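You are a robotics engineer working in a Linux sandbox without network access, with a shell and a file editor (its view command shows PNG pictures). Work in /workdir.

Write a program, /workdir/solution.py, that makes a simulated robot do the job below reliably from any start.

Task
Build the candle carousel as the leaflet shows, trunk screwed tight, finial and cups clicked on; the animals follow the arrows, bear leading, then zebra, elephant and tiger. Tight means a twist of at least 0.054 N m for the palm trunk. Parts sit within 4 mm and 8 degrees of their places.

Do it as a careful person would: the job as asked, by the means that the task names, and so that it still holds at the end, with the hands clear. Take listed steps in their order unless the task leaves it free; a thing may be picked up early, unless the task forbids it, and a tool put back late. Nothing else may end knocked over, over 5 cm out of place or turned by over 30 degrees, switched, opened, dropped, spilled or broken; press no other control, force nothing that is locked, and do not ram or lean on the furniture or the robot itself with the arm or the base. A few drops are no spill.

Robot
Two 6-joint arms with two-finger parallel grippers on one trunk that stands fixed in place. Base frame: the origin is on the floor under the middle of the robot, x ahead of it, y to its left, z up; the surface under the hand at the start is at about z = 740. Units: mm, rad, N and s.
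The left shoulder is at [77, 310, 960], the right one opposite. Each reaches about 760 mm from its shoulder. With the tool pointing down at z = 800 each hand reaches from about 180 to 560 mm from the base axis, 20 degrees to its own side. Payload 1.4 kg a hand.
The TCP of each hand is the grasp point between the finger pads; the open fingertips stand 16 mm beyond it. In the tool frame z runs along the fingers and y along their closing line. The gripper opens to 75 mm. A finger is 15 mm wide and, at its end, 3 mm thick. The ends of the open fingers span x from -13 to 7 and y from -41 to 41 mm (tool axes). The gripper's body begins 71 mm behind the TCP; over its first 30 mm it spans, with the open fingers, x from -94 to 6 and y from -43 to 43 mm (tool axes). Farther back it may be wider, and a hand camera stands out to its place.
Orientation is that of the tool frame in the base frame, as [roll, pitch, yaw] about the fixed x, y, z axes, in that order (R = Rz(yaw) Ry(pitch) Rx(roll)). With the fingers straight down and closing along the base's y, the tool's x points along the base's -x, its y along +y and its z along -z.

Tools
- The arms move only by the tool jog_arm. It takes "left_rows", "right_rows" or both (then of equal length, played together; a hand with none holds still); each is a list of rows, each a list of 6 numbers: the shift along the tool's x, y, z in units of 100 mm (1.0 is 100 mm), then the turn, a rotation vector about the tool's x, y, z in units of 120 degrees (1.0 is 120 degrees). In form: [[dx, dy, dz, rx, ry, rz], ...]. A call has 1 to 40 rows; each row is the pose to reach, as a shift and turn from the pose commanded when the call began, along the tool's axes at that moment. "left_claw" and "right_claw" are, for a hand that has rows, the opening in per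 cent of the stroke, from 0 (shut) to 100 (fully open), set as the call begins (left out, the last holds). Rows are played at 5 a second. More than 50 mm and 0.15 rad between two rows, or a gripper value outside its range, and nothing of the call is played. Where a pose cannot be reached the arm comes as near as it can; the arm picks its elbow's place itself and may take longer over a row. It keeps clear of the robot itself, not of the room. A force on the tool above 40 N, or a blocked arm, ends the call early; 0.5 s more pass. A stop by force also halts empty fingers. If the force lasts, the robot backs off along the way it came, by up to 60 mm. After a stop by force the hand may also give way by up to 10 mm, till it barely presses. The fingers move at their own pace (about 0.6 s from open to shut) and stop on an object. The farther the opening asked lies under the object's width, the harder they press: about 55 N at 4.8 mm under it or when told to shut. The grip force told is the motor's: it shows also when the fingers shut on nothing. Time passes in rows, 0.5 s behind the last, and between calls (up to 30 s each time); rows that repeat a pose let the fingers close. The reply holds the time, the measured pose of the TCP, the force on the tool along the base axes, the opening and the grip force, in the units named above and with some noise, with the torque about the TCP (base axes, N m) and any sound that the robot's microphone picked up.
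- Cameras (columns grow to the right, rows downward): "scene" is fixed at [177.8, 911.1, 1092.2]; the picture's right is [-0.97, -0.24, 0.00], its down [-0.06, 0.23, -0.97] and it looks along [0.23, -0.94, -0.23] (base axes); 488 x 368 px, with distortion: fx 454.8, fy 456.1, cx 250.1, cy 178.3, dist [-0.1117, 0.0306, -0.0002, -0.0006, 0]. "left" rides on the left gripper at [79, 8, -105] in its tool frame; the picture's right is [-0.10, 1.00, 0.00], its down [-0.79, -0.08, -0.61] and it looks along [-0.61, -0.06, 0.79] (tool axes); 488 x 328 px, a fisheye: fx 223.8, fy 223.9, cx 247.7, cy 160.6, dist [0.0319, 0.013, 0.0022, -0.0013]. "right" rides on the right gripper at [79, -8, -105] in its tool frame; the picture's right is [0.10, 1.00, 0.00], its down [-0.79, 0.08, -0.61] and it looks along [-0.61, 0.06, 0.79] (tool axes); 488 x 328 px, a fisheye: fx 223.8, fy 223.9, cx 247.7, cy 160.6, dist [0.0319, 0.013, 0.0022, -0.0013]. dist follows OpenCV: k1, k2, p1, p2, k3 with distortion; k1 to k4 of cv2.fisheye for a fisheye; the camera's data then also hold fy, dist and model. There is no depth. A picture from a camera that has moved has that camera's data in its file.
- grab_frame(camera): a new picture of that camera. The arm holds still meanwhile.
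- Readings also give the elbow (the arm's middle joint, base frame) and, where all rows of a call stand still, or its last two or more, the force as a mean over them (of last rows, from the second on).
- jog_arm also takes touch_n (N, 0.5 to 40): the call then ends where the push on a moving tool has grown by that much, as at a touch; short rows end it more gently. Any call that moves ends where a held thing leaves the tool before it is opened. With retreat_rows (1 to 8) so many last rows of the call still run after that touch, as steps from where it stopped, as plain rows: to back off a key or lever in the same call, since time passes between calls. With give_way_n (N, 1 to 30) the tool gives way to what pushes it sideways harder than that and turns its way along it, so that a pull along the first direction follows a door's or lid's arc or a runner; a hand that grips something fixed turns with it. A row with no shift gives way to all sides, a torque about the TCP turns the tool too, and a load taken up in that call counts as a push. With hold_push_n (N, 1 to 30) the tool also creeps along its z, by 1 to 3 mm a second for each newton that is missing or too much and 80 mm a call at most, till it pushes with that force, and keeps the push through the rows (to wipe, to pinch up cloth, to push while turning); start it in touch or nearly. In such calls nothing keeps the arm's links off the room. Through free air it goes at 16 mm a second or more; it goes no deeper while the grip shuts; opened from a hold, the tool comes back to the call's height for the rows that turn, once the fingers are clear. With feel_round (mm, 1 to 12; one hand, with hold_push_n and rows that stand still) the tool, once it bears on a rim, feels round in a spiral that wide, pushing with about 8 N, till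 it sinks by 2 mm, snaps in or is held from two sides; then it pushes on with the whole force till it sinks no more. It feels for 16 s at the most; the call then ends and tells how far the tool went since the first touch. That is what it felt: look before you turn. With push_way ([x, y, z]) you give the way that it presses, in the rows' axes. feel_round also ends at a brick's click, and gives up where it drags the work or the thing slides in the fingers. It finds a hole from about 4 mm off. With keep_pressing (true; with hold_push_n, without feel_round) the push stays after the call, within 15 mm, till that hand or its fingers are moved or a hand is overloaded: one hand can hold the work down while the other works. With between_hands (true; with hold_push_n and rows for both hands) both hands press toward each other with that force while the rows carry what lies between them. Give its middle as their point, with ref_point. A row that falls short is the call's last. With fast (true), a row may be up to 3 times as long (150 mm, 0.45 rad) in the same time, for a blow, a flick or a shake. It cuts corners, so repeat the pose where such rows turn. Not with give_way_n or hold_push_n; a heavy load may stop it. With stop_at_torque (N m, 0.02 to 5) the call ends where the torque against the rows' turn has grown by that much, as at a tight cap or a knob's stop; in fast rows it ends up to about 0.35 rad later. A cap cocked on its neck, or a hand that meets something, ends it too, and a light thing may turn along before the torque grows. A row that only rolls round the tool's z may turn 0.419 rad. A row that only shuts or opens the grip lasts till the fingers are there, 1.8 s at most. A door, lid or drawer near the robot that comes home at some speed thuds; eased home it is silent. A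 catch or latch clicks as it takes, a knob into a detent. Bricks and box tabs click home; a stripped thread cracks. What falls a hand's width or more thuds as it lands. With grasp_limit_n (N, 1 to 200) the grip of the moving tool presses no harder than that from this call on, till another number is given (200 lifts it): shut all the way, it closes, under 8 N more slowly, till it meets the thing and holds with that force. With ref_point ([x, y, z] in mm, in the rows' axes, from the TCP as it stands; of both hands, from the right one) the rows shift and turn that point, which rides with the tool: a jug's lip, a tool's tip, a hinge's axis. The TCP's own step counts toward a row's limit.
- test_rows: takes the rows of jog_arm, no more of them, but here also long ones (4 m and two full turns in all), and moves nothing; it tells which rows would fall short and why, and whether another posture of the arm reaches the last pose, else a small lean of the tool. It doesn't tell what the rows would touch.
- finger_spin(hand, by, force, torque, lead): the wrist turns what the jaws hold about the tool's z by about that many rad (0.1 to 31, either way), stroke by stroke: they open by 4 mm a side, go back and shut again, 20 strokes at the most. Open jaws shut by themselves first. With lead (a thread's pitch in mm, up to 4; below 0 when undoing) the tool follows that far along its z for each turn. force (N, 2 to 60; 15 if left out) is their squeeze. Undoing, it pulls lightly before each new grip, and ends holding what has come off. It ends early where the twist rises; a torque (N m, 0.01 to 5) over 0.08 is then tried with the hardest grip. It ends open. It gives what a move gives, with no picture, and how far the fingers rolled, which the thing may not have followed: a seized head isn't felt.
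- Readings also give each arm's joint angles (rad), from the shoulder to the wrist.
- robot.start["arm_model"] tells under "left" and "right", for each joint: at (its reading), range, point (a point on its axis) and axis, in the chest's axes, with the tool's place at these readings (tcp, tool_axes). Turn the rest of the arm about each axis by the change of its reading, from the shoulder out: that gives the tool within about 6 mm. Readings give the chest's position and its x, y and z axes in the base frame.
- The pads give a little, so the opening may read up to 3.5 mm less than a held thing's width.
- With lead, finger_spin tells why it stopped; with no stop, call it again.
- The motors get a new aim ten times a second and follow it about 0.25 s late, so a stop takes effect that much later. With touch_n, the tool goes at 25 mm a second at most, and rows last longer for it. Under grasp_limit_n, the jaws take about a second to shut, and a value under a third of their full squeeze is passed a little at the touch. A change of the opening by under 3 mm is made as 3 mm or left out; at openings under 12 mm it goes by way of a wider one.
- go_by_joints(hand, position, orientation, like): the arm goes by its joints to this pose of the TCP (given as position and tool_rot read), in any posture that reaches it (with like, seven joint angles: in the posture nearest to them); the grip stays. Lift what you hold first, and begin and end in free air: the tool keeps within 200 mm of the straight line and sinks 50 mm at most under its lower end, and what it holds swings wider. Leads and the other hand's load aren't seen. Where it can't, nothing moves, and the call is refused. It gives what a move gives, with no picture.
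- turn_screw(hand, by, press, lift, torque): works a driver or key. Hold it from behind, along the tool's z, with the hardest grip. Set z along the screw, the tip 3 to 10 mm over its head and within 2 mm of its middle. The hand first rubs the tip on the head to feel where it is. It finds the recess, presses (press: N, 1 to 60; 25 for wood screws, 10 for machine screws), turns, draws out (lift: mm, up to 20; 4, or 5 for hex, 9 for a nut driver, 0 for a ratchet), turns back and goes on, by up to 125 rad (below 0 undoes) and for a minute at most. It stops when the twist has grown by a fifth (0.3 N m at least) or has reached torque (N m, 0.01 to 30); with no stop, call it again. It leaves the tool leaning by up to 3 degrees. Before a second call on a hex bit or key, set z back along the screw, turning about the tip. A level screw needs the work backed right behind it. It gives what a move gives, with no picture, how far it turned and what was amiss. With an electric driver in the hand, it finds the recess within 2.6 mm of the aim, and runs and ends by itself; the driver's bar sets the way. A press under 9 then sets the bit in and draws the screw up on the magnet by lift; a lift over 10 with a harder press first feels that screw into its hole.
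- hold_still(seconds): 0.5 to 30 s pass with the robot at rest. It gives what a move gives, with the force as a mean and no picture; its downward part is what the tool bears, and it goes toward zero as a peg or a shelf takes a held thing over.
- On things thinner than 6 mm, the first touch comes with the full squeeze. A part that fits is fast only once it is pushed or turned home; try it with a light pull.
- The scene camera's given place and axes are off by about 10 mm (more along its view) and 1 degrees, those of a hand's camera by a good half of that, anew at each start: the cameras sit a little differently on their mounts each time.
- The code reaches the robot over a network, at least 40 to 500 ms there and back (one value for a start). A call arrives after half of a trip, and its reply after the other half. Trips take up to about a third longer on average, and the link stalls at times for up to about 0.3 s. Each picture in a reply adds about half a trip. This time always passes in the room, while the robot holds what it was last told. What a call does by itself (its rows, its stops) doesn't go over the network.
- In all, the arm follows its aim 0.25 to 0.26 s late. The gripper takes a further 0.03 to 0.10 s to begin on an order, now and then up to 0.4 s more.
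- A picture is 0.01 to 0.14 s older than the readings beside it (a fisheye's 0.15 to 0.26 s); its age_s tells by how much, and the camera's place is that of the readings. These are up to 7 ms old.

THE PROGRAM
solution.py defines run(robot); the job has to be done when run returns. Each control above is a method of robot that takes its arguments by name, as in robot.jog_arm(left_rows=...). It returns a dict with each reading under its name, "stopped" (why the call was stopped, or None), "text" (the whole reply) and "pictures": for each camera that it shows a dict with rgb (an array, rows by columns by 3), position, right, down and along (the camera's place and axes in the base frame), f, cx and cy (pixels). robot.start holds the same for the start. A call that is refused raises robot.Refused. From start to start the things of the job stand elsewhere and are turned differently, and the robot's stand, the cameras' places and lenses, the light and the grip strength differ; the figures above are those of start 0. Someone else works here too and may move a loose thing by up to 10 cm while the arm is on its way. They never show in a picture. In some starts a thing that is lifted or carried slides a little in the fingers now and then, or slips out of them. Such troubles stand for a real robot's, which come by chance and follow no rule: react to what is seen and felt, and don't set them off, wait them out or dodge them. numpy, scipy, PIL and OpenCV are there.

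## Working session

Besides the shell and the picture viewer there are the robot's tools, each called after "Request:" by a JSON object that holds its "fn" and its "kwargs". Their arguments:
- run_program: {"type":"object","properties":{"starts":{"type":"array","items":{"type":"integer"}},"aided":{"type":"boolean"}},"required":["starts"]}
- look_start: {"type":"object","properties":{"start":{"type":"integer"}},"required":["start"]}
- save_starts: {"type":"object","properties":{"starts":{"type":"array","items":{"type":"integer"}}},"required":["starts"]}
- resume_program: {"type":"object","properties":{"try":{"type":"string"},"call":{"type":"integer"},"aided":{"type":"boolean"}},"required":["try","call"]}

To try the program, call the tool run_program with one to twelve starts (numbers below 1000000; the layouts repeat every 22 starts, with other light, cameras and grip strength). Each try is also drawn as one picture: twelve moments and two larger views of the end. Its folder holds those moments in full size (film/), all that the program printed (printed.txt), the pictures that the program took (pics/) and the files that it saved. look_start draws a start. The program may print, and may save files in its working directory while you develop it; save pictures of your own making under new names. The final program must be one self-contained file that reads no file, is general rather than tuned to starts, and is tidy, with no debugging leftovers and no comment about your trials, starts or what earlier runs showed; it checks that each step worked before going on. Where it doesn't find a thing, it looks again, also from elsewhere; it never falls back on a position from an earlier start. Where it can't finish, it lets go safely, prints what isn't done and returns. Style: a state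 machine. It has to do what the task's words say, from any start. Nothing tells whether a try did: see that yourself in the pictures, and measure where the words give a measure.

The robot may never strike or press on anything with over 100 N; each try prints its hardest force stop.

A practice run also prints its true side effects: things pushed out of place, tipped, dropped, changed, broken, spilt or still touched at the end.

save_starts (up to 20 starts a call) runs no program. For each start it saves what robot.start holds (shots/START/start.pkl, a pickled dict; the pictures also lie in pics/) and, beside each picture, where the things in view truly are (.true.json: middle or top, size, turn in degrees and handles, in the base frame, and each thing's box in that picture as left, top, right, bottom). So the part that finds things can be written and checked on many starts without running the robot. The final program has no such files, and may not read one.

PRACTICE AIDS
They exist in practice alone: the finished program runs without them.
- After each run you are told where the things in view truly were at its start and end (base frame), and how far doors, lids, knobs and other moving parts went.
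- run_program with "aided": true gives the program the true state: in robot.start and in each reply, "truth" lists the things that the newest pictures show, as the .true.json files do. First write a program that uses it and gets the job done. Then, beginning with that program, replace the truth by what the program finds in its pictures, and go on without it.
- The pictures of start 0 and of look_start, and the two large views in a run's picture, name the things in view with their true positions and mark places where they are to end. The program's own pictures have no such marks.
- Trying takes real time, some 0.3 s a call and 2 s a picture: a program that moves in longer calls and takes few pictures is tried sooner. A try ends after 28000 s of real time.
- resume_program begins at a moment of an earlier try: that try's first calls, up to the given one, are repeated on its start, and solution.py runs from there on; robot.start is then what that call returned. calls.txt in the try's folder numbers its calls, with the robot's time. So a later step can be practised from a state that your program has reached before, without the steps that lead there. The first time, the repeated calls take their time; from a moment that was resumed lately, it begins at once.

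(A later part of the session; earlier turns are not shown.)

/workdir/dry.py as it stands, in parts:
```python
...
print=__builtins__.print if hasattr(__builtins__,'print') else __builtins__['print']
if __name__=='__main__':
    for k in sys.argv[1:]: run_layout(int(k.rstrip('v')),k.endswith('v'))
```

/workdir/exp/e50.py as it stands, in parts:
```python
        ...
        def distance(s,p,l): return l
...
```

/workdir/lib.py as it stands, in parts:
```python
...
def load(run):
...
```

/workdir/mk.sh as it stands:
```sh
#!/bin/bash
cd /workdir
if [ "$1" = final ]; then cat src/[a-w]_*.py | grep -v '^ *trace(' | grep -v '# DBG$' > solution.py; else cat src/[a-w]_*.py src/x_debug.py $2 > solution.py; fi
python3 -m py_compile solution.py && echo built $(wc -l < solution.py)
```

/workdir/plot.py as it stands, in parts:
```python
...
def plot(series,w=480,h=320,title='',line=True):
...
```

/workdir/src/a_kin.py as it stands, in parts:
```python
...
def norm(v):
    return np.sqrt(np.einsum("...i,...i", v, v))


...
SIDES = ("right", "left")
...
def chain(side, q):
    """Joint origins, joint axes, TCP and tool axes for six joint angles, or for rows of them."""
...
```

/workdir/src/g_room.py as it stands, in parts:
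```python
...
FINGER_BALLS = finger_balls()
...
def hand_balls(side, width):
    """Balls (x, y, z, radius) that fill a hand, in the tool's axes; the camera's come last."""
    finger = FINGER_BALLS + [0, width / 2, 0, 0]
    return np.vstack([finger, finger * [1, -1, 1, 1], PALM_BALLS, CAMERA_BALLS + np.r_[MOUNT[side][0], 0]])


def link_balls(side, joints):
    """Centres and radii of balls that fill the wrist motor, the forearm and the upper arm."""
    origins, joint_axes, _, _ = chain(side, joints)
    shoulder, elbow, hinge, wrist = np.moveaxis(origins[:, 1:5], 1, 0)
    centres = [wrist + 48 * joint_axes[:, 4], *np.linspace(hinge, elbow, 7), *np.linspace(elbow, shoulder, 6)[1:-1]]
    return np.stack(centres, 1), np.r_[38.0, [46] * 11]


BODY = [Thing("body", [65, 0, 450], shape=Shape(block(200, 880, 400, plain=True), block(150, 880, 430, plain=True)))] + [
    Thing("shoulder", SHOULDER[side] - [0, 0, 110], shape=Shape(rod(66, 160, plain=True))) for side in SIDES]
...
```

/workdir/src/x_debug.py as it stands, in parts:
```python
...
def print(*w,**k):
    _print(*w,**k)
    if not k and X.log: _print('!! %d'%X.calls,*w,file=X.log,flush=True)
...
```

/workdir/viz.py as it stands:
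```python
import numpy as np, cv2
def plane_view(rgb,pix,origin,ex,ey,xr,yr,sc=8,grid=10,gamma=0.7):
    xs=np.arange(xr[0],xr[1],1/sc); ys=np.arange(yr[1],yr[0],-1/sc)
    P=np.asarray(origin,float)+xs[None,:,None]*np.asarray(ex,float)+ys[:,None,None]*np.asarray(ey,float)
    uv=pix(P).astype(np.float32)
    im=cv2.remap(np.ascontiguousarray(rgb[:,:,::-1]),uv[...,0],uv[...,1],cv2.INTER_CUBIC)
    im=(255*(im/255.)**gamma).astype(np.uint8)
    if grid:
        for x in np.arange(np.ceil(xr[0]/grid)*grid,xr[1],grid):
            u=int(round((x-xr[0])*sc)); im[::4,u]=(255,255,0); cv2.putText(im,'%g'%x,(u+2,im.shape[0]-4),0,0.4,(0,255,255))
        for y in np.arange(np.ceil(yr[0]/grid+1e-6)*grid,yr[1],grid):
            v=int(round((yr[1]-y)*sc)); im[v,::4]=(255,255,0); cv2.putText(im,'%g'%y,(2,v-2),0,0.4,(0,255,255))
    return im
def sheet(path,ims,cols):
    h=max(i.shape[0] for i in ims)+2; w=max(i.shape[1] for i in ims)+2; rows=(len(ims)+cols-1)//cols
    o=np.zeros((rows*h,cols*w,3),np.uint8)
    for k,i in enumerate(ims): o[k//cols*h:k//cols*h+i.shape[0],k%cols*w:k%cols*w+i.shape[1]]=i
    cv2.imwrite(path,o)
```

```bash
cd /workdir; ./mk.sh dbg; head -30 lib.py; cat > body1.py <<'E'
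from lib import *
import re,collections
D=[]
for s in (44,45,46,47):
    out,parked=pickle.load(open('runs/054_start%d/body.pkl'%s,'rb')); D+=out
c=collections.Counter(re.sub(r'-?[\d.]+','N',t)[:330] for _,_,t in D)
for k,v in c.most_common(25): print(v,repr(k))
E
python3 body1.py
```

```text
built 2672
import pickle,sys,numpy as np,cv2
exec(''.join(open('/workdir/src/'+f).read() for f in sorted(f for f in __import__('os').listdir('/workdir/src') if f.endswith('.py'))))
RACK_CANDLES = np.array([[x, 25.0, RACK_FLOOR] for x in (-102.5, -52.5, -2.5, 47.5)])
from viz import *
import json,glob
np.set_printoptions(precision=2,suppress=True,linewidth=190)
def load(run):
    d=pickle.load(open(f'/workdir/runs/{run}/shots.pkl','rb')); c=pickle.load(open(f'/workdir/runs/{run}/cal.pkl','rb'))
    cals={}
    for s in SIDES:
        cals[s]=Calibration(s); v=c[s].get('values',np.zeros(15)); cals[s].values[:len(v)]=v
    lens={}
    for s in SIDES:
        j=json.load(open((sorted(glob.glob(f'/workdir/runs/{run}/pics/*_{s}.json'))+[f'/workdir/start0/pics/000_{s}.json'])[0]))
        j['rgb']=d[0]['rgb']; lens[s]=Lens(j)
    o=[]
    for x in d:
        sh=Shot(x['rgb'],lens[x['side']],cals[x['side']],x['joints'],x['width']); sh.slack=x['slack']; sh.locate(); sh.tag=x['tag']; sh.truth=x['truth']; o.append(sh)
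    return o,cals

SC=np.r_[[1e3]*6,1,1,1,[1e3]*3,1,1,1,1e3,1e3]
def load_old(run):
    L=pickle.load(open('/workdir/runs/'+run+'/log.pkl','rb')); cal={s:Calibration(s) for s in SIDES}; shots=[]; play={s:0 for s in SIDES}; lastq={}
    for r in L:
        if 'cmd' in r:
            s=r['cmd'][0]; q0=(1 if s=='right' else -1)*r[s+'_joint angles'][0]; w=r[s+'_width']
            play[s]=np.clip(play[s]-(q0-lastq.get(s,q0)),-PLAY,PLAY); lastq[s]=q0
        elif r['tag'] in('cal','claw'):
            s=list(r['pictures'])[0]; p=r['pictures'][s]; q=joints_of_picture(s,p); q[0]+=play[s]
            shots.append(Shot(p['rgb'],Lens(p),cal[s],q,w)); shots[-1].truth=r.get('truth'); shots[-1].tag=r['tag']
3418 'every row is in reach'
464 "right hand would fall short: row N (row N: the arm would meet the robot's body; short by N mm and N rad; no clear posture reaches the last pose from here; it does with the tool turned by [N, N, N] rad about the base axes)"
411 "right hand would fall short: row N (row N: the arm would meet the robot's body; short by N mm and N rad; no clear posture reaches the last pose from here)"
401 "left hand would fall short: row N (row N: the arm would meet the robot's body; short by N mm and N rad; no clear posture reaches the last pose from here; it does with the tool turned by [N, N, N] rad about the base axes)"
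355 "left hand would fall short: row N (row N: the arm would meet the robot's body; short by N mm and N rad; no clear posture reaches the last pose from here)"
91 "right hand would fall short: row N (row N: the arm would meet the robot's body; short by N mm and N rad; another posture of the arm reaches the last pose)"
66 "left hand would fall short: row N (row N: the arm would meet the robot's body; short by N mm and N rad; another posture of the arm reaches the last pose)"
20 'left hand would fall short: row N (row N: the arm would meet the other arm; short by N mm and N rad; no clear posture reaches the last pose from here; it does with the tool turned by [N, N, N] rad about the base axes)'
14 'right hand would fall short: row N (row N: joint N at its end (N is at the shoulder); short by N mm and N rad; another posture of the arm reaches the last pose)'
9 'right hand would fall short: row N (row N: the arm would meet the other arm; short by N mm and N rad; no clear posture reaches the last pose from here; it does with the tool turned by [N, N, N] rad about the base axes)'
8 'left hand would fall short: row N (row N: joint N at its end (N is at the shoulder); short by N mm and N rad; another posture of the arm reaches the last pose)'
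6 'left hand would fall short: row N (row N: joint N at its end (N is at the shoulder); short by N mm and N rad; no clear posture reaches the last pose from here)'
5 'left hand would fall short: row N (row N: joint N at its end (N is at the shoulder); short by N mm and N rad; no clear posture reaches the last pose from here; it does with the tool turned by [N, N, N] rad about the base axes)'
4 'right hand would fall short: row N (row N: joint N at its end (N is at the shoulder); short by N mm and N rad; no clear posture reaches the last pose from here)'
3 'right hand would fall short: row N (row N: the arm would meet the other arm; short by N mm and N rad; no clear posture reaches the last pose from here)'
3 'right hand would fall short: row N (row N: joint N at its end (N is at the shoulder); short by N mm and N rad; no clear posture reaches the last pose from here; it does with the tool turned by [N, N, N] rad about the base axes)'
2 'left hand would fall short: row N (row N: the arm would meet the other arm; short by N mm and N rad; no clear posture reaches the last pose from here)'
```

```bash
cd /workdir; cat > body2.py <<'E'
from lib import *
import re,collections
D=[]
for s in (44,45,46,47):
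    out,parked=pickle.load(open('runs/054_start%d/body.pkl'%s,'rb')); D+=out
def cls(t):
    if t.startswith('every'): return 0
    if "robot's body" in t and 'no clear posture' in t: return 1
    if 'other arm' in t and 'no clear posture' in t: return 2
    return -1
side=np.array([d[0] for d in D]); Q=np.array([d[1] for d in D]); Y=np.array([cls(d[2]) for d in D])
short=np.array([float((re.findall(r'short by ([\d.]+) mm',d[2])+[0])[0]) for d in D])
C=np.zeros((len(D),len(hand_balls('right',40))+12,3)); TCP=np.zeros((len(D),3)); TOOL=np.zeros((len(D),3,3)); ORG=np.zeros((len(D),6,3)); AX=ORG.copy()
for s in SIDES:
    m=side==s; o,ax,tcp,tool=chain(s,Q[m]); balls=hand_balls(s,40); L,lr=link_balls(s,Q[m]); C[m]=np.concatenate([tcp[:,None]+balls[:,:3]@tool.mT,L],1); rad=np.r_[balls[:,3],lr]; TCP[m]=tcp; TOOL[m]=tool; ORG[m]=o; AX[m]=ax
nf=2*len(FINGER_BALLS); nh=len(balls)
if __name__=='__main__':
    d=np.min([t.distance(C[:,:-4].reshape(-1,3),120) for t in BODY],0).reshape(len(Q),-1)-rad[:-4]
    g=d.min(1)
    for lo,hi in zip([-50,-20,-10,0,5,10,15,20,25,30,40,60],[-20,-10,0,5,10,15,20,25,30,40,60,200]):
        m=(g>=lo)&(g<hi); print(lo,hi,[(Y[m]==k).sum() for k in (0,1,2,-1)])
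    import matplotlib; matplotlib.use('Agg'); import matplotlib.pyplot as plt
    fig,A=plt.subplots(2,4,figsize=(20,10))
    pts={'tip':TCP+16*TOOL[:,:,2],'cam':C[:,nh-2],'palm':TCP+TOOL@[-82,0,-85],'wrist':ORG[:,4]}
    for k,(n,P) in enumerate(pts.items()):
        for y,c in ((1,'r'),(0,'g'),(2,'b')):
            m=Y==y; A[0,k].plot(P[m,0],P[m,2],c+'.',ms=2); A[1,k].plot(P[m,0],P[m,1]*np.where(side[m]=='right',-1,1),c+'.',ms=2)
        A[0,k].set_title(n); A[0,k].grid(); A[1,k].grid()
    plt.tight_layout(); plt.savefig('v/a.png',dpi=80)
E
python3 body2.py
```

```text
-50 -20 [np.int64(8), np.int64(359), np.int64(0), np.int64(8)]
-20 -10 [np.int64(41), np.int64(495), np.int64(6), np.int64(40)]
-10 0 [np.int64(112), np.int64(404), np.int64(6), np.int64(39)]
0 5 [np.int64(102), np.int64(147), np.int64(5), np.int64(33)]
5 10 [np.int64(125), np.int64(109), np.int64(1), np.int64(23)]
10 15 [np.int64(151), np.int64(80), np.int64(1), np.int64(17)]
15 20 [np.int64(207), np.int64(32), np.int64(3), np.int64(14)]
20 25 [np.int64(245), np.int64(0), np.int64(0), np.int64(7)]
25 30 [np.int64(239), np.int64(0), np.int64(1), np.int64(1)]
30 40 [np.int64(520), np.int64(1), np.int64(0), np.int64(8)]
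40 60 [np.int64(412), np.int64(0), np.int64(6), np.int64(2)]
60 200 [np.int64(1256), np.int64(0), np.int64(5), np.int64(5)]Traceback (most recent call last):
  File "/workdir/body2.py", line 22, in <module>
    import matplotlib; matplotlib.use('Agg'); import matplotlib.pyplot as plt
    ^^^^^^^^^^^^^^^^^
ModuleNotFoundError: No module named 'matplotlib'
```

View /workdir/v/a.png

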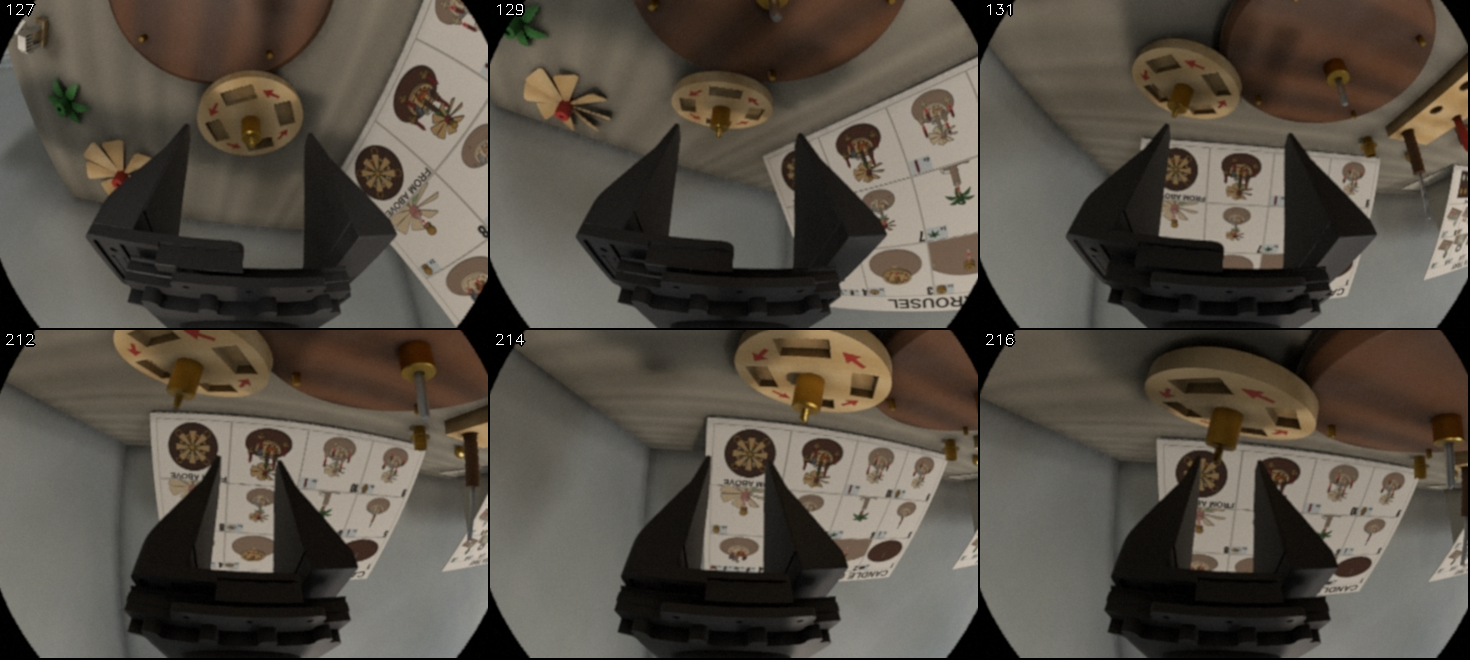

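```bash
cd /workdir; cat > body3.py <<'E'
from body2 import *
d=np.array([t.distance(C.reshape(-1,3),120) for t in BODY]).reshape(3,len(Q),-1)-rad
d[1:,:,-4:]=99
k=d.min(0); g=k[:,:-4].min(1); b=k[:,:-4].argmin(1); w=d[:,:,:-4].min(2).argmin(0)
def grp(b): return np.where(b<nf,0,np.where(b<nf+20,1,np.where(b<nf+26,2,np.where(b<nh-3,3,np.where(b<nh,4,np.where(b==nh,5,6))))))
names='finger palm back stalk cam wrist forearm'.split()
for W in range(3):
  for G in range(7):
    m=(grp(b)==G)&(w==W)
    if m.sum():
        f=np.sort(g[m&(Y==0)]); c=np.sort(g[m&(Y==1)])
        print(W,names[G],len(f),len(c),'free lowest',f[:4].round(0),np.percentile(f,10).round() if len(f) else '','coll highest',c[-8:].round(0))
m=(Y==1)&(g>8)
for i in np.flatnonzero(m)[:40]: print(side[i],names[grp(b[i])],w[i],g[i].round(),C[i,b[i]].round(),'tcp',TCP[i].round(),'short',short[i],'z',TOOL[i,:,2].round(1))
E
python3 body3.py
```

```text
0 finger 1038 923 free lowest [-22. -18. -17. -16.] 5.0 coll highest [17. 17. 17. 17. 17. 19. 20. 34.]
0 palm 207 241 free lowest [-7. -6.  0.  0.] 14.0 coll highest [13. 14. 14. 14. 15. 15. 16. 17.]
0 back 50 18 free lowest [-2. -0.  0.  1.] 2.0 coll highest [-14. -14. -14. -12.  -5.  -3.  -2.   4.]
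0 stalk 3 2 free lowest [-2. 13. 39.] 1.0 coll highest [-17.  -7.]
0 cam 768 247 free lowest [-24. -24. -22. -21.] 0.0 coll highest [ 5.  5.  6.  7.  7.  8.  8. 10.]
0 wrist 2 2 free lowest [36. 38.] 36.0 coll highest [-22.  -6.]
0 forearm 1122 3 free lowest [-8. 11. 16. 17.] 74.0 coll highest [-19. -13.  -3.]
1 finger 16 11 free lowest [ 0. 17. 22. 23.] 19.0 coll highest [-12. -11.  -4.   6.   7.   7.   8.  19.]
1 palm 14 29 free lowest [ 7. 10. 10. 21.] 10.0 coll highest [-2.  1.  2.  8.  9. 11. 12. 20.]
1 back 1 11 free lowest [32.] 32.0 coll highest [-42. -31. -29. -28. -26. -25. -20.   6.]
1 stalk 0 2 free lowest []  coll highest [-42. -39.]
1 cam 37 51 free lowest [-7. -5.  1.  6.] 6.0 coll highest [-11.  -8.  -7.  -6.  -4.  -1.   0.   1.]
1 wrist 1 0 free lowest [36.] 36.0 coll highest []
1 forearm 47 5 free lowest [-5. -5. -4. -3.] -1.0 coll highest [-13. -10.  -2.  -1.   0.]
2 finger 20 6 free lowest [-4.  5. 12. 13.] 11.0 coll highest [-36. -34. -15. -14.   6.  15.]
2 palm 17 19 free lowest [-0.  1.  6.  6.] 4.0 coll highest [-9. -4. -0.  0.  2.  2.  6. 15.]
2 back 3 5 free lowest [ 0.  3. 15.] 1.0 coll highest [-63. -49. -33. -24. -21.]
2 stalk 0 2 free lowest []  coll highest [-41. -40.]
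2 cam 31 51 free lowest [-24.   3.   4.   6.] 6.0 coll highest [-16. -14. -14. -10.  -9.  -8.  -3.   0.]
2 wrist 0 0 free lowest []  coll highest []
2 forearm 41 3 free lowest [-7. -3. -2. -2.] 1.0 coll highest [-11.  -4.  -4.]
right finger 0 13.0 [180. -16. 823.] tcp [203.  -9. 830.] short 10.0 z [-0.5  0.4 -0.7]
right finger 0 14.0 [180. -20. 853.] tcp [221. -19. 811.] short 20.0 z [ 0.1 -0.1 -1. ]
left palm 0 8.0 [185. 449. 845.] tcp [212. 469. 774.] short 28.0 z [ 0.1 -0.1 -1. ]
right finger 0 9.0 [175. 253. 852.] tcp [220. 202. 768.] short 33.0 z [-0.1  0.4 -0.9]
right finger 0 12.0 [ 179. -430.  827.] tcp [ 203. -438.  832.] short 12.0 z [-0.2  0.6 -0.8]
right finger 0 12.0 [ 178. -112.  847.] tcp [ 203. -114.  856.] short 16.0 z [-0.3  0.6 -0.7]
left finger 0 9.0 [171. 382. 858.] tcp [192. 388. 871.] short 5.0 z [-0.2  0.3 -0.9]
left finger 0 10.0 [177. 238. 841.] tcp [202. 243. 845.] short 18.0 z [-0.3 -0.6 -0.7]
right finger 0 11.0 [ 177. -282.  855.] tcp [ 205. -278.  824.] short 17.0 z [-0.1 -0.3 -0.9]
right finger 0 8.0 [ 174. -372.  850.] tcp [ 203. -345.  813.] short 13.0 z [-0.3 -0.  -0.9]
right finger 0 16.0 [181. 144. 858.] tcp [213. 196. 828.] short 19.0 z [-0.2  0.8 -0.6]
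left palm 0 14.0 [192.  -7. 855.] tcp [271.  62. 810.] short 3.0 z [ 0.3  0.1 -1. ]
right finger 0 12.0 [ 174. -201.  860.] tcp [ 212. -217.  824.] short 7.0 z [-0.3  0.  -1. ]
right palm 0 11.0 [190.  56. 816.] tcp [235. 105. 773.] short 165.0 z [ 0.2  0.8 -0.5]
right cam 0 10.0 [ 192. -441.  841.] tcp [ 235. -302.  805.] short 9.0 z [ 0.2  0.6 -0.7]
right finger 0 16.0 [181. 188. 856.] tcp [244. 173. 796.] short 9.0 z [-0.1  0.4 -0.9]
right cam 0 8.0 [ 185. -246.  863.] tcp [ 220. -360.  791.] short 21.0 z [ 0.  -0.4 -0.9]
right finger 0 8.0 [ 173. -424.  855.] tcp [ 201. -429.  823.] short 10.0 z [-0.4  0.  -0.9]
right palm 0 15.0 [ 194. -187.  851.] tcp [ 222. -231.  791.] short 9.0 z [-0.  -0.5 -0.9]
left finger 0 11.0 [178. 215. 799.] tcp [203. 223. 801.] short 17.0 z [-0.3 -0.7 -0.6]
left finger 0 9.0 [176. 245. 852.] tcp [200. 259. 842.] short 19.0 z [-0.  -0.1 -1. ]
right finger 0 8.0 [ 175. -330.  847.] tcp [ 200. -343.  819.] short 18.0 z [-0.2 -0.4 -0.9]
left finger 0 14.0 [179. 195. 856.] tcp [203. 186. 853.] short 14.0 z [ 0.1 -0.4 -0.9]
right finger 0 9.0 [175. 109. 851.] tcp [210.  98. 819.] short 38.0 z [ 0.  -0.2 -1. ]
left finger 0 11.0 [ 177. -243.  852.] tcp [ 222. -280.  760.] short 42.0 z [-0.5 -0.7 -0.5]
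left finger 0 9.0 [ 176. -224.  841.] tcp [ 201. -227.  845.] short 43.0 z [-0.5 -0.5 -0.7]
left palm 0 13.0 [192.  17. 844.] tcp [275.  82. 801.] short 7.0 z [ 0.1  0.4 -0.9]
right finger 0 8.0 [175. -43. 852.] tcp [203. -21. 819.] short 37.0 z [-0.1  0.4 -0.9]
right finger 0 14.0 [ 179. -434.  858.] tcp [ 213. -423.  841.] short 10.0 z [ 0.2  0.2 -1. ]
left finger 0 17.0 [184. 196. 854.] tcp [240. 182. 779.] short 7.0 z [-0.  -0.8 -0.6]
left finger 0 13.0 [177. 427. 857.] tcp [214. 407. 831.] short 11.0 z [ 0.1 -0.2 -1. ]
left finger 0 16.0 [ 183. -293.  846.] tcp [ 212. -323.  769.] short 13.0 z [-0.5 -0.7 -0.5]
right finger 0 10.0 [175. 103. 855.] tcp [199. 117. 848.] short 13.0 z [-0.4  0.3 -0.9]
right finger 0 12.0 [ 179. -382.  840.] tcp [ 212. -376.  781.] short 16.0 z [-0.1  0.3 -0.9]
right finger 0 9.0 [176. 318. 852.] tcp [211. 307. 772.] short 87.0 z [-0.2  0.6 -0.8]
right palm 0 17.0 [191.  54. 865.] tcp [232. 107. 822.] short 26.0 z [ 0.1  0.8 -0.6]
right finger 0 11.0 [177.  92. 850.] tcp [203. 113. 768.] short 18.0 z [-0.6  0.5 -0.6]
left finger 0 11.0 [178.  26. 847.] tcp [201.  30. 836.] short 15.0 z [-0.1 -0.3 -0.9]
left finger 0 11.0 [177. 136. 853.] tcp [200. 130. 864.] short 12.0 z [-0.4 -0.5 -0.8]
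left finger 0 8.0 [174. 365. 855.] tcp [195. 377. 824.] short 6.0 z [-0.1 -0.3 -1. ]
```

```bash
cd /workdir; cat > body4.py <<'E'
from body2 import *
m=(Y==0)|(Y==1); mir=np.where(side=='right',-1,1)[m]
tcp,tool,y=TCP[m],TOOL[m],Y[m]
L=C[m][:,nh:nh+8]; 
def box(P,x,yy,z):
    q=np.stack([P[...,0]-x,np.abs(P[...,1])-yy,P[...,2]-z],-1); return norm(np.maximum(q,0))+np.minimum(q.max(-1),0)
def cyl(P,cx,cy,r,top):
    q=np.stack([np.hypot(P[...,0]-cx,np.abs(P[...,1])-cy)-r,P[...,2]-top],-1); return norm(np.maximum(q,0))+np.minimum(q.max(-1),0)
S0=np.array([[0,0,0,35],[-25,0,-35,40],[-50,20,-75,40],[-50,-20,-75,40],[-44,0,-130,32],[79,0,-118,24]],float)
B0=np.array([165,440,850,140,440,880,60,300,66,1010,42.])
def gap(p):
    S=p[:S0.size].reshape(-1,4); B=p[S0.size:]
    loc=S[None,:,:3]*np.stack([mir*0+1,mir,mir*0+1],1)[:,None]
    P=np.concatenate([tcp[:,None]+loc@tool.mT,L],1); r=np.r_[S[:,3],[B[10]]*8]
    d=np.array([box(P,165,*B[1:3]),box(P,*B[3:6]),cyl(P,*B[6:10])])-r
    return d.min((0,2)),d
p0=np.r_[S0.ravel(),B0]
def res(p):
    g=gap(p)[0]; s=np.where(y==0,-g,g)/1.5
    return np.r_[np.sqrt(np.log1p(np.logaddexp(0,s)**2)+1e-9),(p-p0)/40]
r=optimize.least_squares(res,p0,diff_step=1e-4,max_nfev=80); p=r.x
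print(p[:S0.size].reshape(-1,4).round(1),p[S0.size:].round(1))
g,d=gap(p)
for lo,hi in zip([-90,-20,-10,-5,-2,0,2,5,10,20],[-20,-10,-5,-2,0,2,5,10,20,200]):
    k=(g>=lo)&(g<hi); print(lo,hi,(y[k]==0).sum(),(y[k]==1).sum())
for i in np.flatnonzero(((y==1)&(g>4))|((y==0)&(g<-6))): print(y[i],mir[i],g[i].round(),np.unravel_index(d[:,i].argmin(),d[:,i].shape),tcp[i].round(),tool[i,:,2].round(1),tool[i,:,0].round(1),short[m][i])
E
time python3 body4.py
```

```text
[[  -3.6  -34.4    4.7   12.5]
 [ -14.4   29.7  -17.7   28.3]
 [ -46.6    1.7  -83.7   61.7]
 [ -23.9  -29.1  -55.3   39.1]
 [ -44.    -0.  -130.    32. ]
 [  83.3   10.8 -122.2   17.3]] [ 165.   420.   857.2  150.4  433.7  858.4   48.1  301.9   71.  1003.1   47.9]
-90 -20 1 683
-20 -10 3 463
-10 -5 16 202
-5 -2 26 120
-2 0 48 74
0 2 54 36
2 5 95 23
5 10 209 20
10 20 477 9
20 200 2489 1
1 1 7.0 (np.int64(0), np.int64(1)) [ 210. -170.  840.] [ 0.6  0.1 -0.8] [-0.7 -0.4 -0.6] 19.0
1 -1 17.0 (np.int64(1), np.int64(1)) [ 203. -438.  832.] [-0.2  0.6 -0.8] [-0.1  0.7  0.7] 12.0
1 1 10.0 (np.int64(0), np.int64(2)) [271.  62. 810.] [ 0.3  0.1 -1. ] [0.4 0.9 0.2] 3.0
0 -1 -7.0 (np.int64(0), np.int64(2)) [ 259. -205.  802.] [ 0.3  0.7 -0.6] [0.3 0.6 0.8] 0.0
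1 -1 8.0 (np.int64(0), np.int64(3)) [244. 173. 796.] [-0.1  0.4 -0.9] [ 0.5 -0.8 -0.3] 9.0
0 -1 -9.0 (np.int64(0), np.int64(1)) [ 207. -368.  807.] [-0.3  0.1 -0.9] [0.  1.  0.1] 0.0
1 -1 9.0 (np.int64(0), np.int64(1)) [197.  56. 848.] [-0.7  0.2 -0.7] [-0.5  0.5  0.7] 9.0
1 1 5.0 (np.int64(2), np.int64(5)) [183. 278. 807.] [-0.3  0.1 -1. ] [-1.  -0.   0.3] 68.0
1 1 11.0 (np.int64(0), np.int64(3)) [ 222. -280.  760.] [-0.5 -0.7 -0.5] [ 0.5  0.3 -0.8] 42.0
1 1 13.0 (np.int64(0), np.int64(2)) [275.  82. 801.] [ 0.1  0.4 -0.9] [0.6 0.7 0.4] 7.0
1 1 5.0 (np.int64(0), np.int64(0)) [ 212. -323.  769.] [-0.5 -0.7 -0.5] [ 0.4  0.4 -0.8] 13.0
0 1 -7.0 (np.int64(2), np.int64(2)) [205. 347. 871.] [ 0.3  0.3 -0.9] [0.3 0.9 0.4] 0.0
0 -1 -8.0 (np.int64(0), np.int64(2)) [ 258. -200.  829.] [ 0.2 -0.2 -1. ] [ 0.9 -0.3  0.2] 0.0
0 1 -18.0 (np.int64(1), np.int64(1)) [156. 406. 814.] [-0.1  0.  -1. ] [-0.9 -0.4  0.1] 0.0
1 1 5.0 (np.int64(0), np.int64(2)) [240. 356. 867.] [ 0.3 -0.5 -0.8] [ 0.1 -0.8  0.6] 4.0
0 1 -15.0 (np.int64(2), np.int64(5)) [139. 403. 963.] [ 0.2  0.6 -0.8] [-0.1 -0.8 -0.6] 0.0
1 1 50.0 (np.int64(1), np.int64(2)) [152.  89. 942.] [ 0.7  0.1 -0.7] [0.7 0.3 0.7] 30.0
1 1 12.0 (np.int64(0), np.int64(6)) [338. 175. 776.] [ 0.7  0.3 -0.7] [0.6 0.3 0.7] 10.0
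0 -1 -10.0 (np.int64(0), np.int64(2)) [ 239. -368.  822.] [ 0.   0.2 -1. ] [0.9 0.4 0.1] 0.0
1 1 9.0 (np.int64(0), np.int64(2)) [213. 333. 882.] [ 0.   0.7 -0.7] [0.  0.7 0.7] 4.0
1 -1 6.0 (np.int64(0), np.int64(1)) [ 192. -215.  856.] [-0.6  0.4 -0.7] [-0.6  0.2  0.7] 7.0
1 1 7.0 (np.int64(0), np.int64(3)) [208. 107. 836.] [ 0.4 -0.4 -0.8] [-0.7  0.3 -0.6] 182.0
1 -1 7.0 (np.int64(0), np.int64(1)) [ 189. -329.  867.] [-0.2 -0.2 -1. ] [ 0.2  1.  -0.2] 4.0
1 1 6.0 (np.int64(0), np.int64(2)) [278. 115. 832.] [ 0.2  0.1 -1. ] [0.9 0.4 0.3] 4.0
1 1 6.0 (np.int64(0), np.int64(2)) [ 271. -115.  802.] [ 0.1 -0.3 -1. ] [ 0.9  0.4 -0.1] 42.0
1 1 6.0 (np.int64(0), np.int64(3)) [235.  55. 768.] [-0.2 -0.5 -0.8] [ 0.4  0.8 -0.5] 14.0
1 1 12.0 (np.int64(0), np.int64(2)) [207. 471. 756.] [-0.1  0.5 -0.9] [-0.  -0.9 -0.5] 43.0
1 -1 9.0 (np.int64(0), np.int64(2)) [278.  71. 812.] [ 0.2 -0.2 -1. ] [ 0.7 -0.7  0.3] 21.0
1 1 4.0 (np.int64(2), np.int64(2)) [218. 333. 878.] [ 0.1 -0.2 -1. ] [ 0.9 -0.5  0.2] 5.0
0 1 -9.0 (np.int64(2), np.int64(2)) [169. 402. 904.] [ 0.8  0.  -0.6] [-0.6  0.3 -0.7] 0.0
1 -1 4.0 (np.int64(0), np.int64(1)) [199. 160. 797.] [-0.6  0.4 -0.7] [-0.4  0.5  0.7] 19.0
1 -1 9.0 (np.int64(0), np.int64(1)) [ 190. -299.  825.] [-0.7  0.2 -0.7] [-0.6  0.3  0.7] 4.0
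1 -1 5.0 (np.int64(0), np.int64(3)) [214.  54. 833.] [-0.2 -0.  -1. ] [ 0.6 -0.8 -0.1] 4.0
0 -1 -21.0 (np.int64(0), np.int64(0)) [ 161. -310.  760.] [-0.7 -0.2 -0.7] [-0.7  0.   0.7] 0.0
1 1 6.0 (np.int64(1), np.int64(0)) [153. -20. 874.] [ 0.8 -0.1 -0.6] [-0.6 -0.  -0.8] 5.0
1 -1 9.0 (np.int64(1), np.int64(2)) [ 218. -471.  799.] [ 0.  -0.2 -1. ] [ 0.7  0.7 -0.1] 22.0
0 -1 -14.0 (np.int64(0), np.int64(1)) [161. -47. 756.] [-0.4  0.1 -0.9] [-0.9  0.   0.4] 0.0
1 1 7.0 (np.int64(0), np.int64(2)) [270. 339. 787.] [ 0.1  0.  -1. ] [ 0.6 -0.8  0.1] 7.0
0 -1 -7.0 (np.int64(0), np.int64(0)) [ 178. -347.  772.] [-0.4 -0.3 -0.9] [-0.9 -0.1  0.5] 0.0
1 -1 6.0 (np.int64(0), np.int64(1)) [187.  82. 838.] [-0.5 -0.1 -0.9] [-0.8  0.4  0.4] 6.0
0 -1 -7.0 (np.int64(0), np.int64(2)) [281. -70. 776.] [ 0.4 -0.3 -0.8] [ 0.5 -0.7  0.5] 0.0
1 -1 5.0 (np.int64(0), np.int64(3)) [237.  34. 765.] [-0.1 -0.  -1. ] [ 0.3 -1.   0. ] 12.0
1 1 7.0 (np.int64(0), np.int64(3)) [253. 364. 807.] [ 0.1  0.  -1. ] [0.3 1.  0. ] 6.0
1 1 14.0 (np.int64(2), np.int64(0)) [130. 366. 962.] [-0.3  0.4 -0.8] [-0.9 -0.3  0.2] 5.0
0 1 -8.0 (np.int64(0), np.int64(2)) [272. 271. 770.] [ 0.4  0.3 -0.8] [0.4 0.8 0.5] 0.0
0 -1 -8.0 (np.int64(2), np.int64(0)) [ 151.  263. 1002.] [ 0.4  0.9 -0.3] [-0.1 -0.3 -1. ] 0.0
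1 -1 16.0 (np.int64(2), np.int64(0)) [ 143. -364.  927.] [-0.3 -0.5 -0.8] [-0.9  0.   0.3] 25.0
1 -1 14.0 (np.int64(2), np.int64(5)) [ 169. -347.  914.] [ 0.   0.1 -1. ] [-0.9  0.4 -0. ] 27.0
real	0m19.675s
user	0m22.550s
sys	0m0.161s
```

```bash
cd /workdir; cat > body5.py <<'E'
from body2 import *
d=np.min([t.distance(C[:,:-4].reshape(-1,3),120) for t in BODY],0).reshape(len(Q),-1)-rad[:-4]
m=((Y==0)|(Y==1))&(d.min(1)<60)&(d.min(1)>-28); mir=np.where(side=='right',-1,1)[m]
tcp,tool,y=TCP[m],TOOL[m],Y[m]
L=C[m][:,nh:nh+8]; 
def box(P,x,yy,z):
    q=np.stack([P[...,0]-x,np.abs(P[...,1])-yy,P[...,2]-z],-1); return norm(np.maximum(q,0))+np.minimum(q.max(-1),0)
def cyl(P,cx,cy,r,top):
    q=np.stack([np.hypot(P[...,0]-cx,np.abs(P[...,1])-cy)-r,P[...,2]-top],-1); return norm(np.maximum(q,0))+np.minimum(q.max(-1),0)
# frusta: z0,xlo,xhi,y ; z1,xlo,xhi,y
F0=np.array([[16,-13,7,41,-71,-70,7,55],[-71,-94,6,43,-101,-94,6,43]],float)
S0=np.array([[-44,0,-130,32],[83,10,-122,17]],float)
B0=np.array([420,857,150,430,865,48,300,70,1005,46.,0])
def gap(p):
    F=p[:F0.size].reshape(-1,8); S=p[F0.size:F0.size+S0.size].reshape(-1,4); B=p[F0.size+S0.size:]
    pts=[]
    for f,n in zip(F,(7,3)):
        for t in np.linspace(0,1,n):
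            z,a,b,w=f[:4]*(1-t)+f[4:]*t
            pts+=[(x,s*w,z,B[10]) for x in (a,b) for s in (-1,1)]
            if n==3 and t!=0.5: pts+=[(x,0,z,B[10]) for x in (a,b)]+[((a+b)/2,s*w,z,B[10]) for s in (-1,1)]
    S=np.vstack([pts,S])
    loc=S[None,:,:3]*np.stack([mir*0+1,mir,mir*0+1],1)[:,None]
    P=np.concatenate([tcp[:,None]+loc@tool.mT,L],1); r=np.r_[S[:,3],[B[9]]*8]
    d=np.array([box(P,165,*B[0:2]),box(P,*B[2:5]),cyl(P,*B[5:9])])-r
    return d.min((0,2)),d
p0=np.r_[F0.ravel(),S0.ravel(),B0]
def res(p):
    g=gap(p)[0]; s=np.where(y==0,-g,g)/1.5
    return np.r_[np.sqrt(np.log1p(np.logaddexp(0,s)**2)+1e-9),(p-p0)/40]
r=optimize.least_squares(res,p0,jac=lambda p:np.stack([(res(p+0.3*e)-res(p-0.3*e))/0.6 for e in np.eye(len(p))],1),max_nfev=30); p=r.x
print(p[:F0.size].reshape(-1,8).round(1),p[F0.size:].round(1))
g,d=gap(p)
for lo,hi in zip([-90,-20,-10,-5,-2,0,2,5,10,20],[-20,-10,-5,-2,0,2,5,10,20,200]):
    k=(g>=lo)&(g<hi); print(lo,hi,(y[k]==0).sum(),(y[k]==1).sum())
for i in np.flatnonzero(((y==1)&(g>4))|((y==0)&(g<-6))): print(y[i],mir[i],g[i].round(),np.array(np.unravel_index(d[:,i].argmin(),d[:,i].shape)),tcp[i].round(),tool[i,:,2].round(1),tool[i,:,0].round(1),short[m][i])
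E
time python3 body5.py
```

```text
[[  12.1   -8.1    2.7   37.6  -61.   -72.1    3.3   60.5]
 [ -53.3  -86.9  -20.2   59.4  -77.6 -103.7   -1.6   33.9]] [ -44.1    3.1 -130.9   32.7   81.4   10.5 -123.6   17.9  427.5  859.   157.4  435.9  859.8   50.7  300.9   68.6 1005.3   45.5    2.1]
-90 -20 1 574
-20 -10 3 452
-10 -5 7 251
-5 -2 12 149
-2 0 28 84
0 2 65 25
2 5 128 10
5 10 232 5
10 20 474 4
20 200 1212 1
1 -1 5.0 [ 2 49] [ 204. -316.  818.] [-0.1 -0.3 -0.9] [-1.   0.2  0.1] 42.0
1 -1 5.0 [1 3] [ 203. -438.  832.] [-0.2  0.6 -0.8] [-0.1  0.7  0.7] 12.0
0 -1 -7.0 [0 3] [191.  94. 755.] [-0.6  0.2 -0.8] [-0.6  0.6  0.6] 0.0
0 1 -6.0 [0 3] [182.  44. 773.] [-0.6 -0.4 -0.7] [-0.7 -0.   0.7] 0.0
1 1 6.0 [ 2 49] [183. 278. 807.] [-0.3  0.1 -1. ] [-1.  -0.   0.3] 68.0
0 -1 -11.0 [0 3] [ 173. -371.  780.] [-0.6  0.3 -0.8] [-0.8  0.1  0.6] 0.0
0 1 -7.0 [ 2 24] [205. 347. 871.] [ 0.3  0.3 -0.9] [0.3 0.9 0.4] 0.0
0 1 -16.0 [ 2 49] [139. 403. 963.] [ 0.2  0.6 -0.8] [-0.1 -0.8 -0.6] 0.0
1 1 48.0 [ 1 28] [152.  89. 942.] [ 0.7  0.1 -0.7] [0.7 0.3 0.7] 30.0
1 1 14.0 [ 0 50] [338. 175. 776.] [ 0.7  0.3 -0.7] [0.6 0.3 0.7] 10.0
1 -1 6.0 [ 2 26] [ 180. -331.  900.] [ 0.2  0.6 -0.8] [-0.4 -0.7 -0.6] 8.0
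0 -1 -20.0 [0 2] [ 161. -310.  760.] [-0.7 -0.2 -0.7] [-0.7  0.   0.7] 0.0
1 -1 4.0 [ 1 28] [222. 200. 786.] [-0.5  0.3 -0.8] [ 0.8 -0.2 -0.5] 8.0
1 -1 6.0 [ 2 50] [136. 126. 917.] [ 0.5 -0.  -0.8] [ 0.7 -0.5  0.5] 14.0
0 -1 -15.0 [0 3] [161. -47. 756.] [-0.4  0.1 -0.9] [-0.9  0.   0.4] 0.0
0 -1 -6.0 [0 2] [ 178. -347.  772.] [-0.4 -0.3 -0.9] [-0.9 -0.1  0.5] 0.0
1 1 17.0 [2 2] [130. 366. 962.] [-0.3  0.4 -0.8] [-0.9 -0.3  0.2] 5.0
1 -1 6.0 [ 2 34] [ 136. -430.  944.] [-0.1 -0.5 -0.9] [-0.5 -0.7  0.4] 5.0
1 -1 5.0 [ 0 28] [281. -34. 799.] [ 0.4 -0.4 -0.8] [ 0.5 -0.7  0.5] 6.0
0 -1 -7.0 [ 2 10] [ 151.  263. 1002.] [ 0.4  0.9 -0.3] [-0.1 -0.3 -1. ] 0.0
1 -1 19.0 [2 6] [ 143. -364.  927.] [-0.3 -0.5 -0.8] [-0.9  0.   0.3] 25.0
1 -1 13.0 [ 2 49] [ 169. -347.  914.] [ 0.   0.1 -1. ] [-0.9  0.4 -0. ] 27.0
real	0m55.706s
user	0m56.621s
sys	0m0.256s
```

```bash
cd /workdir; cat src/b_cam.py | sed -n 1,135p; grep -n -A3 -B12 "other arm" runs/053_start99/log.txt | cut -c1-260 | head -60
```

```text
# ----------------------------------------------------------------- cameras

MOUNT = {"right": (np.array([79.25, -7.8, -104.8]), turn([-0.5336, -0.4841, 1.4153])),
         "left": (np.array([79.25, 7.8, -104.8]), turn([-0.4966, -0.5476, 1.6016]))}
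SAG = np.array([0.0, 0.65, 0.3, 6.0, 20.0, 0.0]) * 1e-3   # rad per N m of holding torque
PLAY = 2.0e-3                                            # backlash of the first joint, rad


class Lens:
    """The fisheye model of a hand camera."""

    def __init__(self, picture):
        self.focal = np.array([picture["f"], picture["fy"]])
        self.centre = np.array([picture["cx"], picture["cy"]])
        self.terms = np.r_[np.asarray(picture["dist"])[::-1], 1.0]
        self.size = np.array(picture["rgb"].shape[1::-1])
        self.angles = np.linspace(0, 1.5, 1500)
        self.radii = self.angles * np.polyval(self.terms, self.angles ** 2)

    def pixels(self, points):
        r = np.maximum(np.hypot(points[..., 0], points[..., 1]), 1e-9)
        angle = np.minimum(np.arctan2(r, points[..., 2]), 1.5)
        scale = angle * np.polyval(self.terms, angle * angle) / r
        return self.centre + self.focal * points[..., :2] * scale[..., None]

    def rays(self, pixels):
        flat = (pixels - self.centre) / self.focal
        r = np.maximum(norm(flat), 1e-9)
        angle = np.interp(r, self.radii, self.angles)
        return np.concatenate([flat * (np.sin(angle) / r)[..., None], np.cos(angle)[..., None]], -1)


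class Calibration:
    """How one arm's joints, camera and shoulder truly sit, against what is read.

    Its values: six joint offsets, the camera's shift and twist on its mount, the TCP's
    error in the middle of the arm's range, and the tilt of the whole arm about that point.
    """

    SPREAD = np.r_[0.012, 0.008, 0.008, 0.045, 0.04, 0.025, 3.5, 3.5, 9.0, [0.008] * 3, [3.0] * 3, 0.005, 0.007]
    USUAL = np.r_[np.zeros(16), -0.006]

    def __init__(self, side):
        self.side, self.values, self.table_hue = side, self.USUAL.copy(), None
        self.middle = SHOULDER[side] + [260, 0, 0]
        self.lever = jacobian(side, inverse(side, self.middle, DOWN)[0])[:3]

    def stand(self):
        return self.values[12:15] - self.lever @ self.values[:6]

    def tilt(self):
        return turn(np.r_[self.values[15:], 0.0])

    def true_joints(self, q):
        return q + self.values[:6] - SAG * holding_torques(self.side, q)

    def motor_joints(self, q):
        return q - self.values[:6] + SAG * holding_torques(self.side, q)

    def forward(self, true_joints):
        position, axes = forward(self.side, true_joints)
        return self.middle + (position + self.stand() - self.middle) @ self.tilt().T, self.tilt() @ axes

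    def inverse(self, position, axes):
        return inverse(self.side, (position - self.middle) @ self.tilt() + self.middle - self.stand(), self.tilt().T @ axes)

    def mount(self):
        place, axes = MOUNT[self.side]
        return place + axes @ self.values[6:9], turn(self.values[9:12]) @ axes


class Shot:
    """A hand camera's picture and where the hand was when it was taken."""

    def __init__(self, rgb, lens, calibration, joints, width):
        self.rgb, self.lens, self.calibration, self.joints, self.width = rgb, lens, calibration, joints, width
        self.side = calibration.side
        self.slack, self.paints, self.doubt = np.zeros(6), None, np.zeros((3, 3))
        self.locate()
        self.covered = hand_mask(self, self, 3)

    def locate(self):
        self.true_joints = self.calibration.true_joints(self.joints) + self.slack
        self.tcp, self.tool = self.calibration.forward(self.true_joints)
        place, axes = self.calibration.mount()
        self.place, self.axes = self.tcp + self.tool @ place, self.tool @ axes

    def pixels(self, points):
        return self.lens.pixels((points - self.place) @ self.axes)

    def rays(self, pixels):
        return self.lens.rays(pixels) @ self.axes.T

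    def on_level(self, pixels, z):
        rays = self.rays(pixels)
        return self.place + rays * ((z - self.place[2]) / np.minimum(rays[..., 2], -1e-3))[..., None]


def tool_of_picture(side, picture):
    """The hand's pose that goes with a picture's camera, if that sits at its usual place."""
    place, axes = MOUNT[side]
    tool = Rotation.from_matrix(np.array([picture["right"], picture["down"], picture["along"]]).T @ axes.T).as_matrix()
    return np.asarray(picture["position"]) - tool @ place, tool


# A finger in slices: z along the tool, its back's x, its thickness.  Its front lies at x = FINGER_FRONT.
FINGER = np.array([[15.0, -4, 2.5], [5, -13, 3.8], [-15, -30, 7], [-28, -43, 12.5], [-42, -61, 18], [-55, -88, 23], [-72, -94, 23]])
FINGER_FRONT = 7.0


def disc(radius):
    return cv2.getStructuringElement(cv2.MORPH_ELLIPSE, (2 * radius + 1,) * 2)


def hand_mask(shot, hand, margin, fingers=(-1, 1)):
    """The pixels of a picture that a hand, with these of its fingers, or the rim of the lens covers."""
    blocks = [[(x, y, z) for x in np.linspace(-94, 7, 4) for y in np.linspace(-45, 45, 7) for z in (-67, -100, -140)]]
    for side in fingers:
        for pair in zip(FINGER, FINGER[1:]):
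            blocks.append([(x, side * (hand.width / 2 + y), z) for z, back, thick in pair
                           for x, y in ((FINGER_FRONT, 0), (FINGER_FRONT, thick), (back, 0), (back, 3))])
    mask = np.zeros(shot.rgb.shape[:2], np.uint8)
    for block in blocks:
        outline = cv2.convexHull(shot.pixels(hand.tcp + block @ hand.tool.T).astype(np.float32))
        cv2.fillConvexPoly(mask, np.round(outline * 16).astype(np.int32), 1, shift=4)
    rows, columns = np.ogrid[:mask.shape[0], :mask.shape[1]]
    mask |= np.hypot(columns - shot.lens.centre[0], rows - shot.lens.centre[1]) > 1.1 * shot.lens.focal[0]
    return cv2.dilate(mask, disc(margin)) > 0


def finger_sheets(hand):
    """The outlines of a hand's fingers in the room."""
    outline = np.r_[FINGER[:, 1::-1], [[FINGER_FRONT, FINGER[k, 0]] for k in (-1, 0)]]
    return hand.tcp + np.array([np.insert(outline, 1, side * (hand.width / 2 + 2), axis=1) for side in (-1, 1)]) @ hand.tool.T
122-  294 CALL jog_arm None None ["right hand out of reach, approached as far as the arm can: row 2 (row 2: the arm would meet the robot's body; short by 10.0 mm and 0.0 rad)"]
123-!! 294 pick: the right hand fell short
124-294 t464 cpu52 RECOVER tiger
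125-295 t466 cpu52 PLAN tiger
126-  295 plan tiger [198.2 -59.7 740.4] 8.54 start 1.01 left 180/-10 [-4.2  0.  26.6] -> ('rest', array([240., -60., 740.]))
127-297 t472 cpu52 PICK tiger
128-  302 sight tiger [198.4 -57.5 740.6] moved [0.2 2.1 0.2] [-0.   0.  -0.4] 0.66 248.87
129-  305 gripped tiger [0.3 0.6 0.4] 11.20 [-0.9  0.   0.3] |T [199.0, -57.0, 758.0] 0 [198.4 -57.5 758.4] -41/-10
130-  307 in hand 11.20 [-0.2 -0.2 -0.6] [0.7 0.1 0.1] 0.71 views 0 total [-0.2 -0.2 -0.6] 0.07
131-307 t486 cpu52 SET_DOWN tiger
132-  310 CALL jog_arm None None ["right hand out of reach, approached as far as the arm can: row 30 (row 30: the arm would meet the robot's body; short by 14.0 mm and 0.052 rad)"]
133-  311 CALL jog_arm None None ["right hand out of reach, approached as far as the arm can: row 2 (row 2: the arm would meet the robot's body; short by 10.0 mm and 0.0 rad)"]
134:  312 CALL jog_arm None None ['right hand out of reach, approached as far as the arm can: row 2 (row 2: the arm would meet the other arm; short by 18.0 mm and 0.035 rad)']
135:  313 CALL jog_arm None None ['right hand out of reach, approached as far as the arm can: row 1 (row 1: the arm would meet the other arm; short by 6.0 mm and 0.0 rad)']
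136-!! 313 set_down: the right hand fell short
137-313 t506 cpu60 RECOVER tiger
138:  315 CALL jog_arm None None ['right hand out of reach, approached as far as the arm can: row 1 (row 1: the arm would meet the other arm; short by 9.0 mm and 0.052 rad)']
139:  316 CALL jog_arm None None ['right hand out of reach, approached as far as the arm can: row 1 (row 1: the arm would meet the other arm; short by 8.0 mm and 0.0 rad)']
140-!! 316 recover: the right hand fell short
141-316 t510 cpu61 RECOVER tiger
142:  318 CALL jog_arm None None ['right hand out of reach, approached as far as the arm can: row 1 (row 1: the arm would meet the other arm; short by 21.0 mm and 0.017 rad)']
143:  319 CALL jog_arm None None ['right hand out of reach, approached as far as the arm can: row 1 (row 1: the arm would meet the other arm; short by 9.0 mm and 0.0 rad)']
144-!! 319 recover: the right hand fell short
145-319 t514 cpu62 RECOVER tiger
146-  321 CALL jog_arm None None ["right hand out of reach, approached as far as the arm can: row 2 (row 2: the arm would meet the robot's body; short by 19.0 mm and 0.087 rad)"]
147-  322 CALL jog_arm None None ["right hand out of reach, approached as far as the arm can: row 1 (row 1: the arm would meet the robot's body; short by 6.0 mm and 0.0 rad)"]
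148-!! 322 recover: the right hand fell short
149-322 t518 cpu63 RECOVER tiger
150:  324 CALL jog_arm None None ['right hand out of reach, approached as far as the arm can: row 1 (row 1: the arm would meet the other arm; short by 13.0 mm and 0.017 rad)']
151:  325 CALL jog_arm None None ['right hand out of reach, approached as far as the arm can: row 1 (row 1: the arm would meet the other arm; short by 7.0 mm and 0.0 rad)']
152-!! 325 recover: the right hand fell short
153-325 t522 cpu64 RECOVER tiger
154:  327 CALL jog_arm None None ['right hand out of reach, approached as far as the arm can: row 1 (row 1: the arm would meet the other arm; short by 21.0 mm and 0.035 rad)']
155:  328 CALL jog_arm None None ['right hand out of reach, approached as far as the arm can: row 1 (row 1: the arm would meet the other arm; short by 8.0 mm and 0.0 rad)']
156-!! 328 recover: the right hand fell short
157-328 t526 cpu65 RECOVER tiger
158:  330 CALL jog_arm None None ['right hand out of reach, approached as far as the arm can: row 1 (row 1: the arm would meet the other arm; short by 20.0 mm and 0.035 rad)']
159:  331 CALL jog_arm None None ['right hand out of reach, approached as far as the arm can: row 1 (row 1: the arm would meet the other arm; short by 8.0 mm and 0.0 rad)']
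160-!! 331 recover: the right hand fell short
161-331 t529 cpu65 RECOVER tiger
162:  333 CALL jog_arm None None ['right hand out of reach, approached as far as the arm can: row 1 (row 1: the arm would meet the other arm; short by 42.0 mm and 0.105 rad)']
163:  334 CALL jog_arm None None ['right hand out of reach, approached as far as the arm can: row 1 (row 1: the arm would meet the other arm; short by 8.0 mm and 0.0 rad)']
164-!! 334 recover: the right hand fell short
165-334 t534 cpu67 RECOVER tiger
166:  336 CALL jog_arm None None ['right hand out of reach, approached as far as the arm can: row 1 (row 1: the arm would meet the other arm; short by 17.0 mm and 0.07 rad)']
167:  337 CALL jog_arm None None ['right hand out of reach, approached as far as the arm can: row 1 (row 1: the arm would meet the other arm; short by 8.0 mm and 0.0 rad)']
168-!! 337 recover: the right hand fell short
169-337 t538 cpu68 RECOVER tiger
170:  339 CALL jog_arm None None ['right hand out of reach, approached as far as the arm can: row 1 (row 1: the arm would meet the other arm; short by 43.0 mm and 0.122 rad)']
171:  340 CALL jog_arm None None ['right hand out of reach, approached as far as the arm can: row 1 (row 1: the arm would meet the other arm; short by 8.0 mm and 0.0 rad)']
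172-!! 340 recover: the right hand fell short
173-340 t545 cpu72 RECOVER tiger
174-  342 CALL jog_arm None None ["right hand out of reach, approached as far as the arm can: row 2 (row 2: the arm would meet the robot's body; short by 6.0 mm and 0.087 rad)"]
175-  343 CALL jog_arm None None ["right hand out of reach, approached as far as the arm can: row 1 (row 1: the arm would meet the robot's body; short by 7.0 mm and 0.0 rad)"]
176-!! 343 recover: the right hand fell short
177-343 t551 cpu74 FINISH tiger
178-  344 CALL jog_arm None None ["right hand out of reach, approached as far as the arm can: row 1 (row 1: the arm would meet the robot's body; short by 37.0 mm and 0.14 rad)"]
179-  345 CALL jog_arm None None ["right hand out of reach, approached as far as the arm can: row 2 (row 2: the arm would meet the robot's body; short by 6.0 mm and 0.0 rad)"]
180-!! 345 finish: the right hand fell short
181:  346 CALL jog_arm None None ['right hand out of reach, approached as far as the arm can: row 1 (row 1: the arm would meet the other arm; short by 13.0 mm and 0.052 rad)']
```

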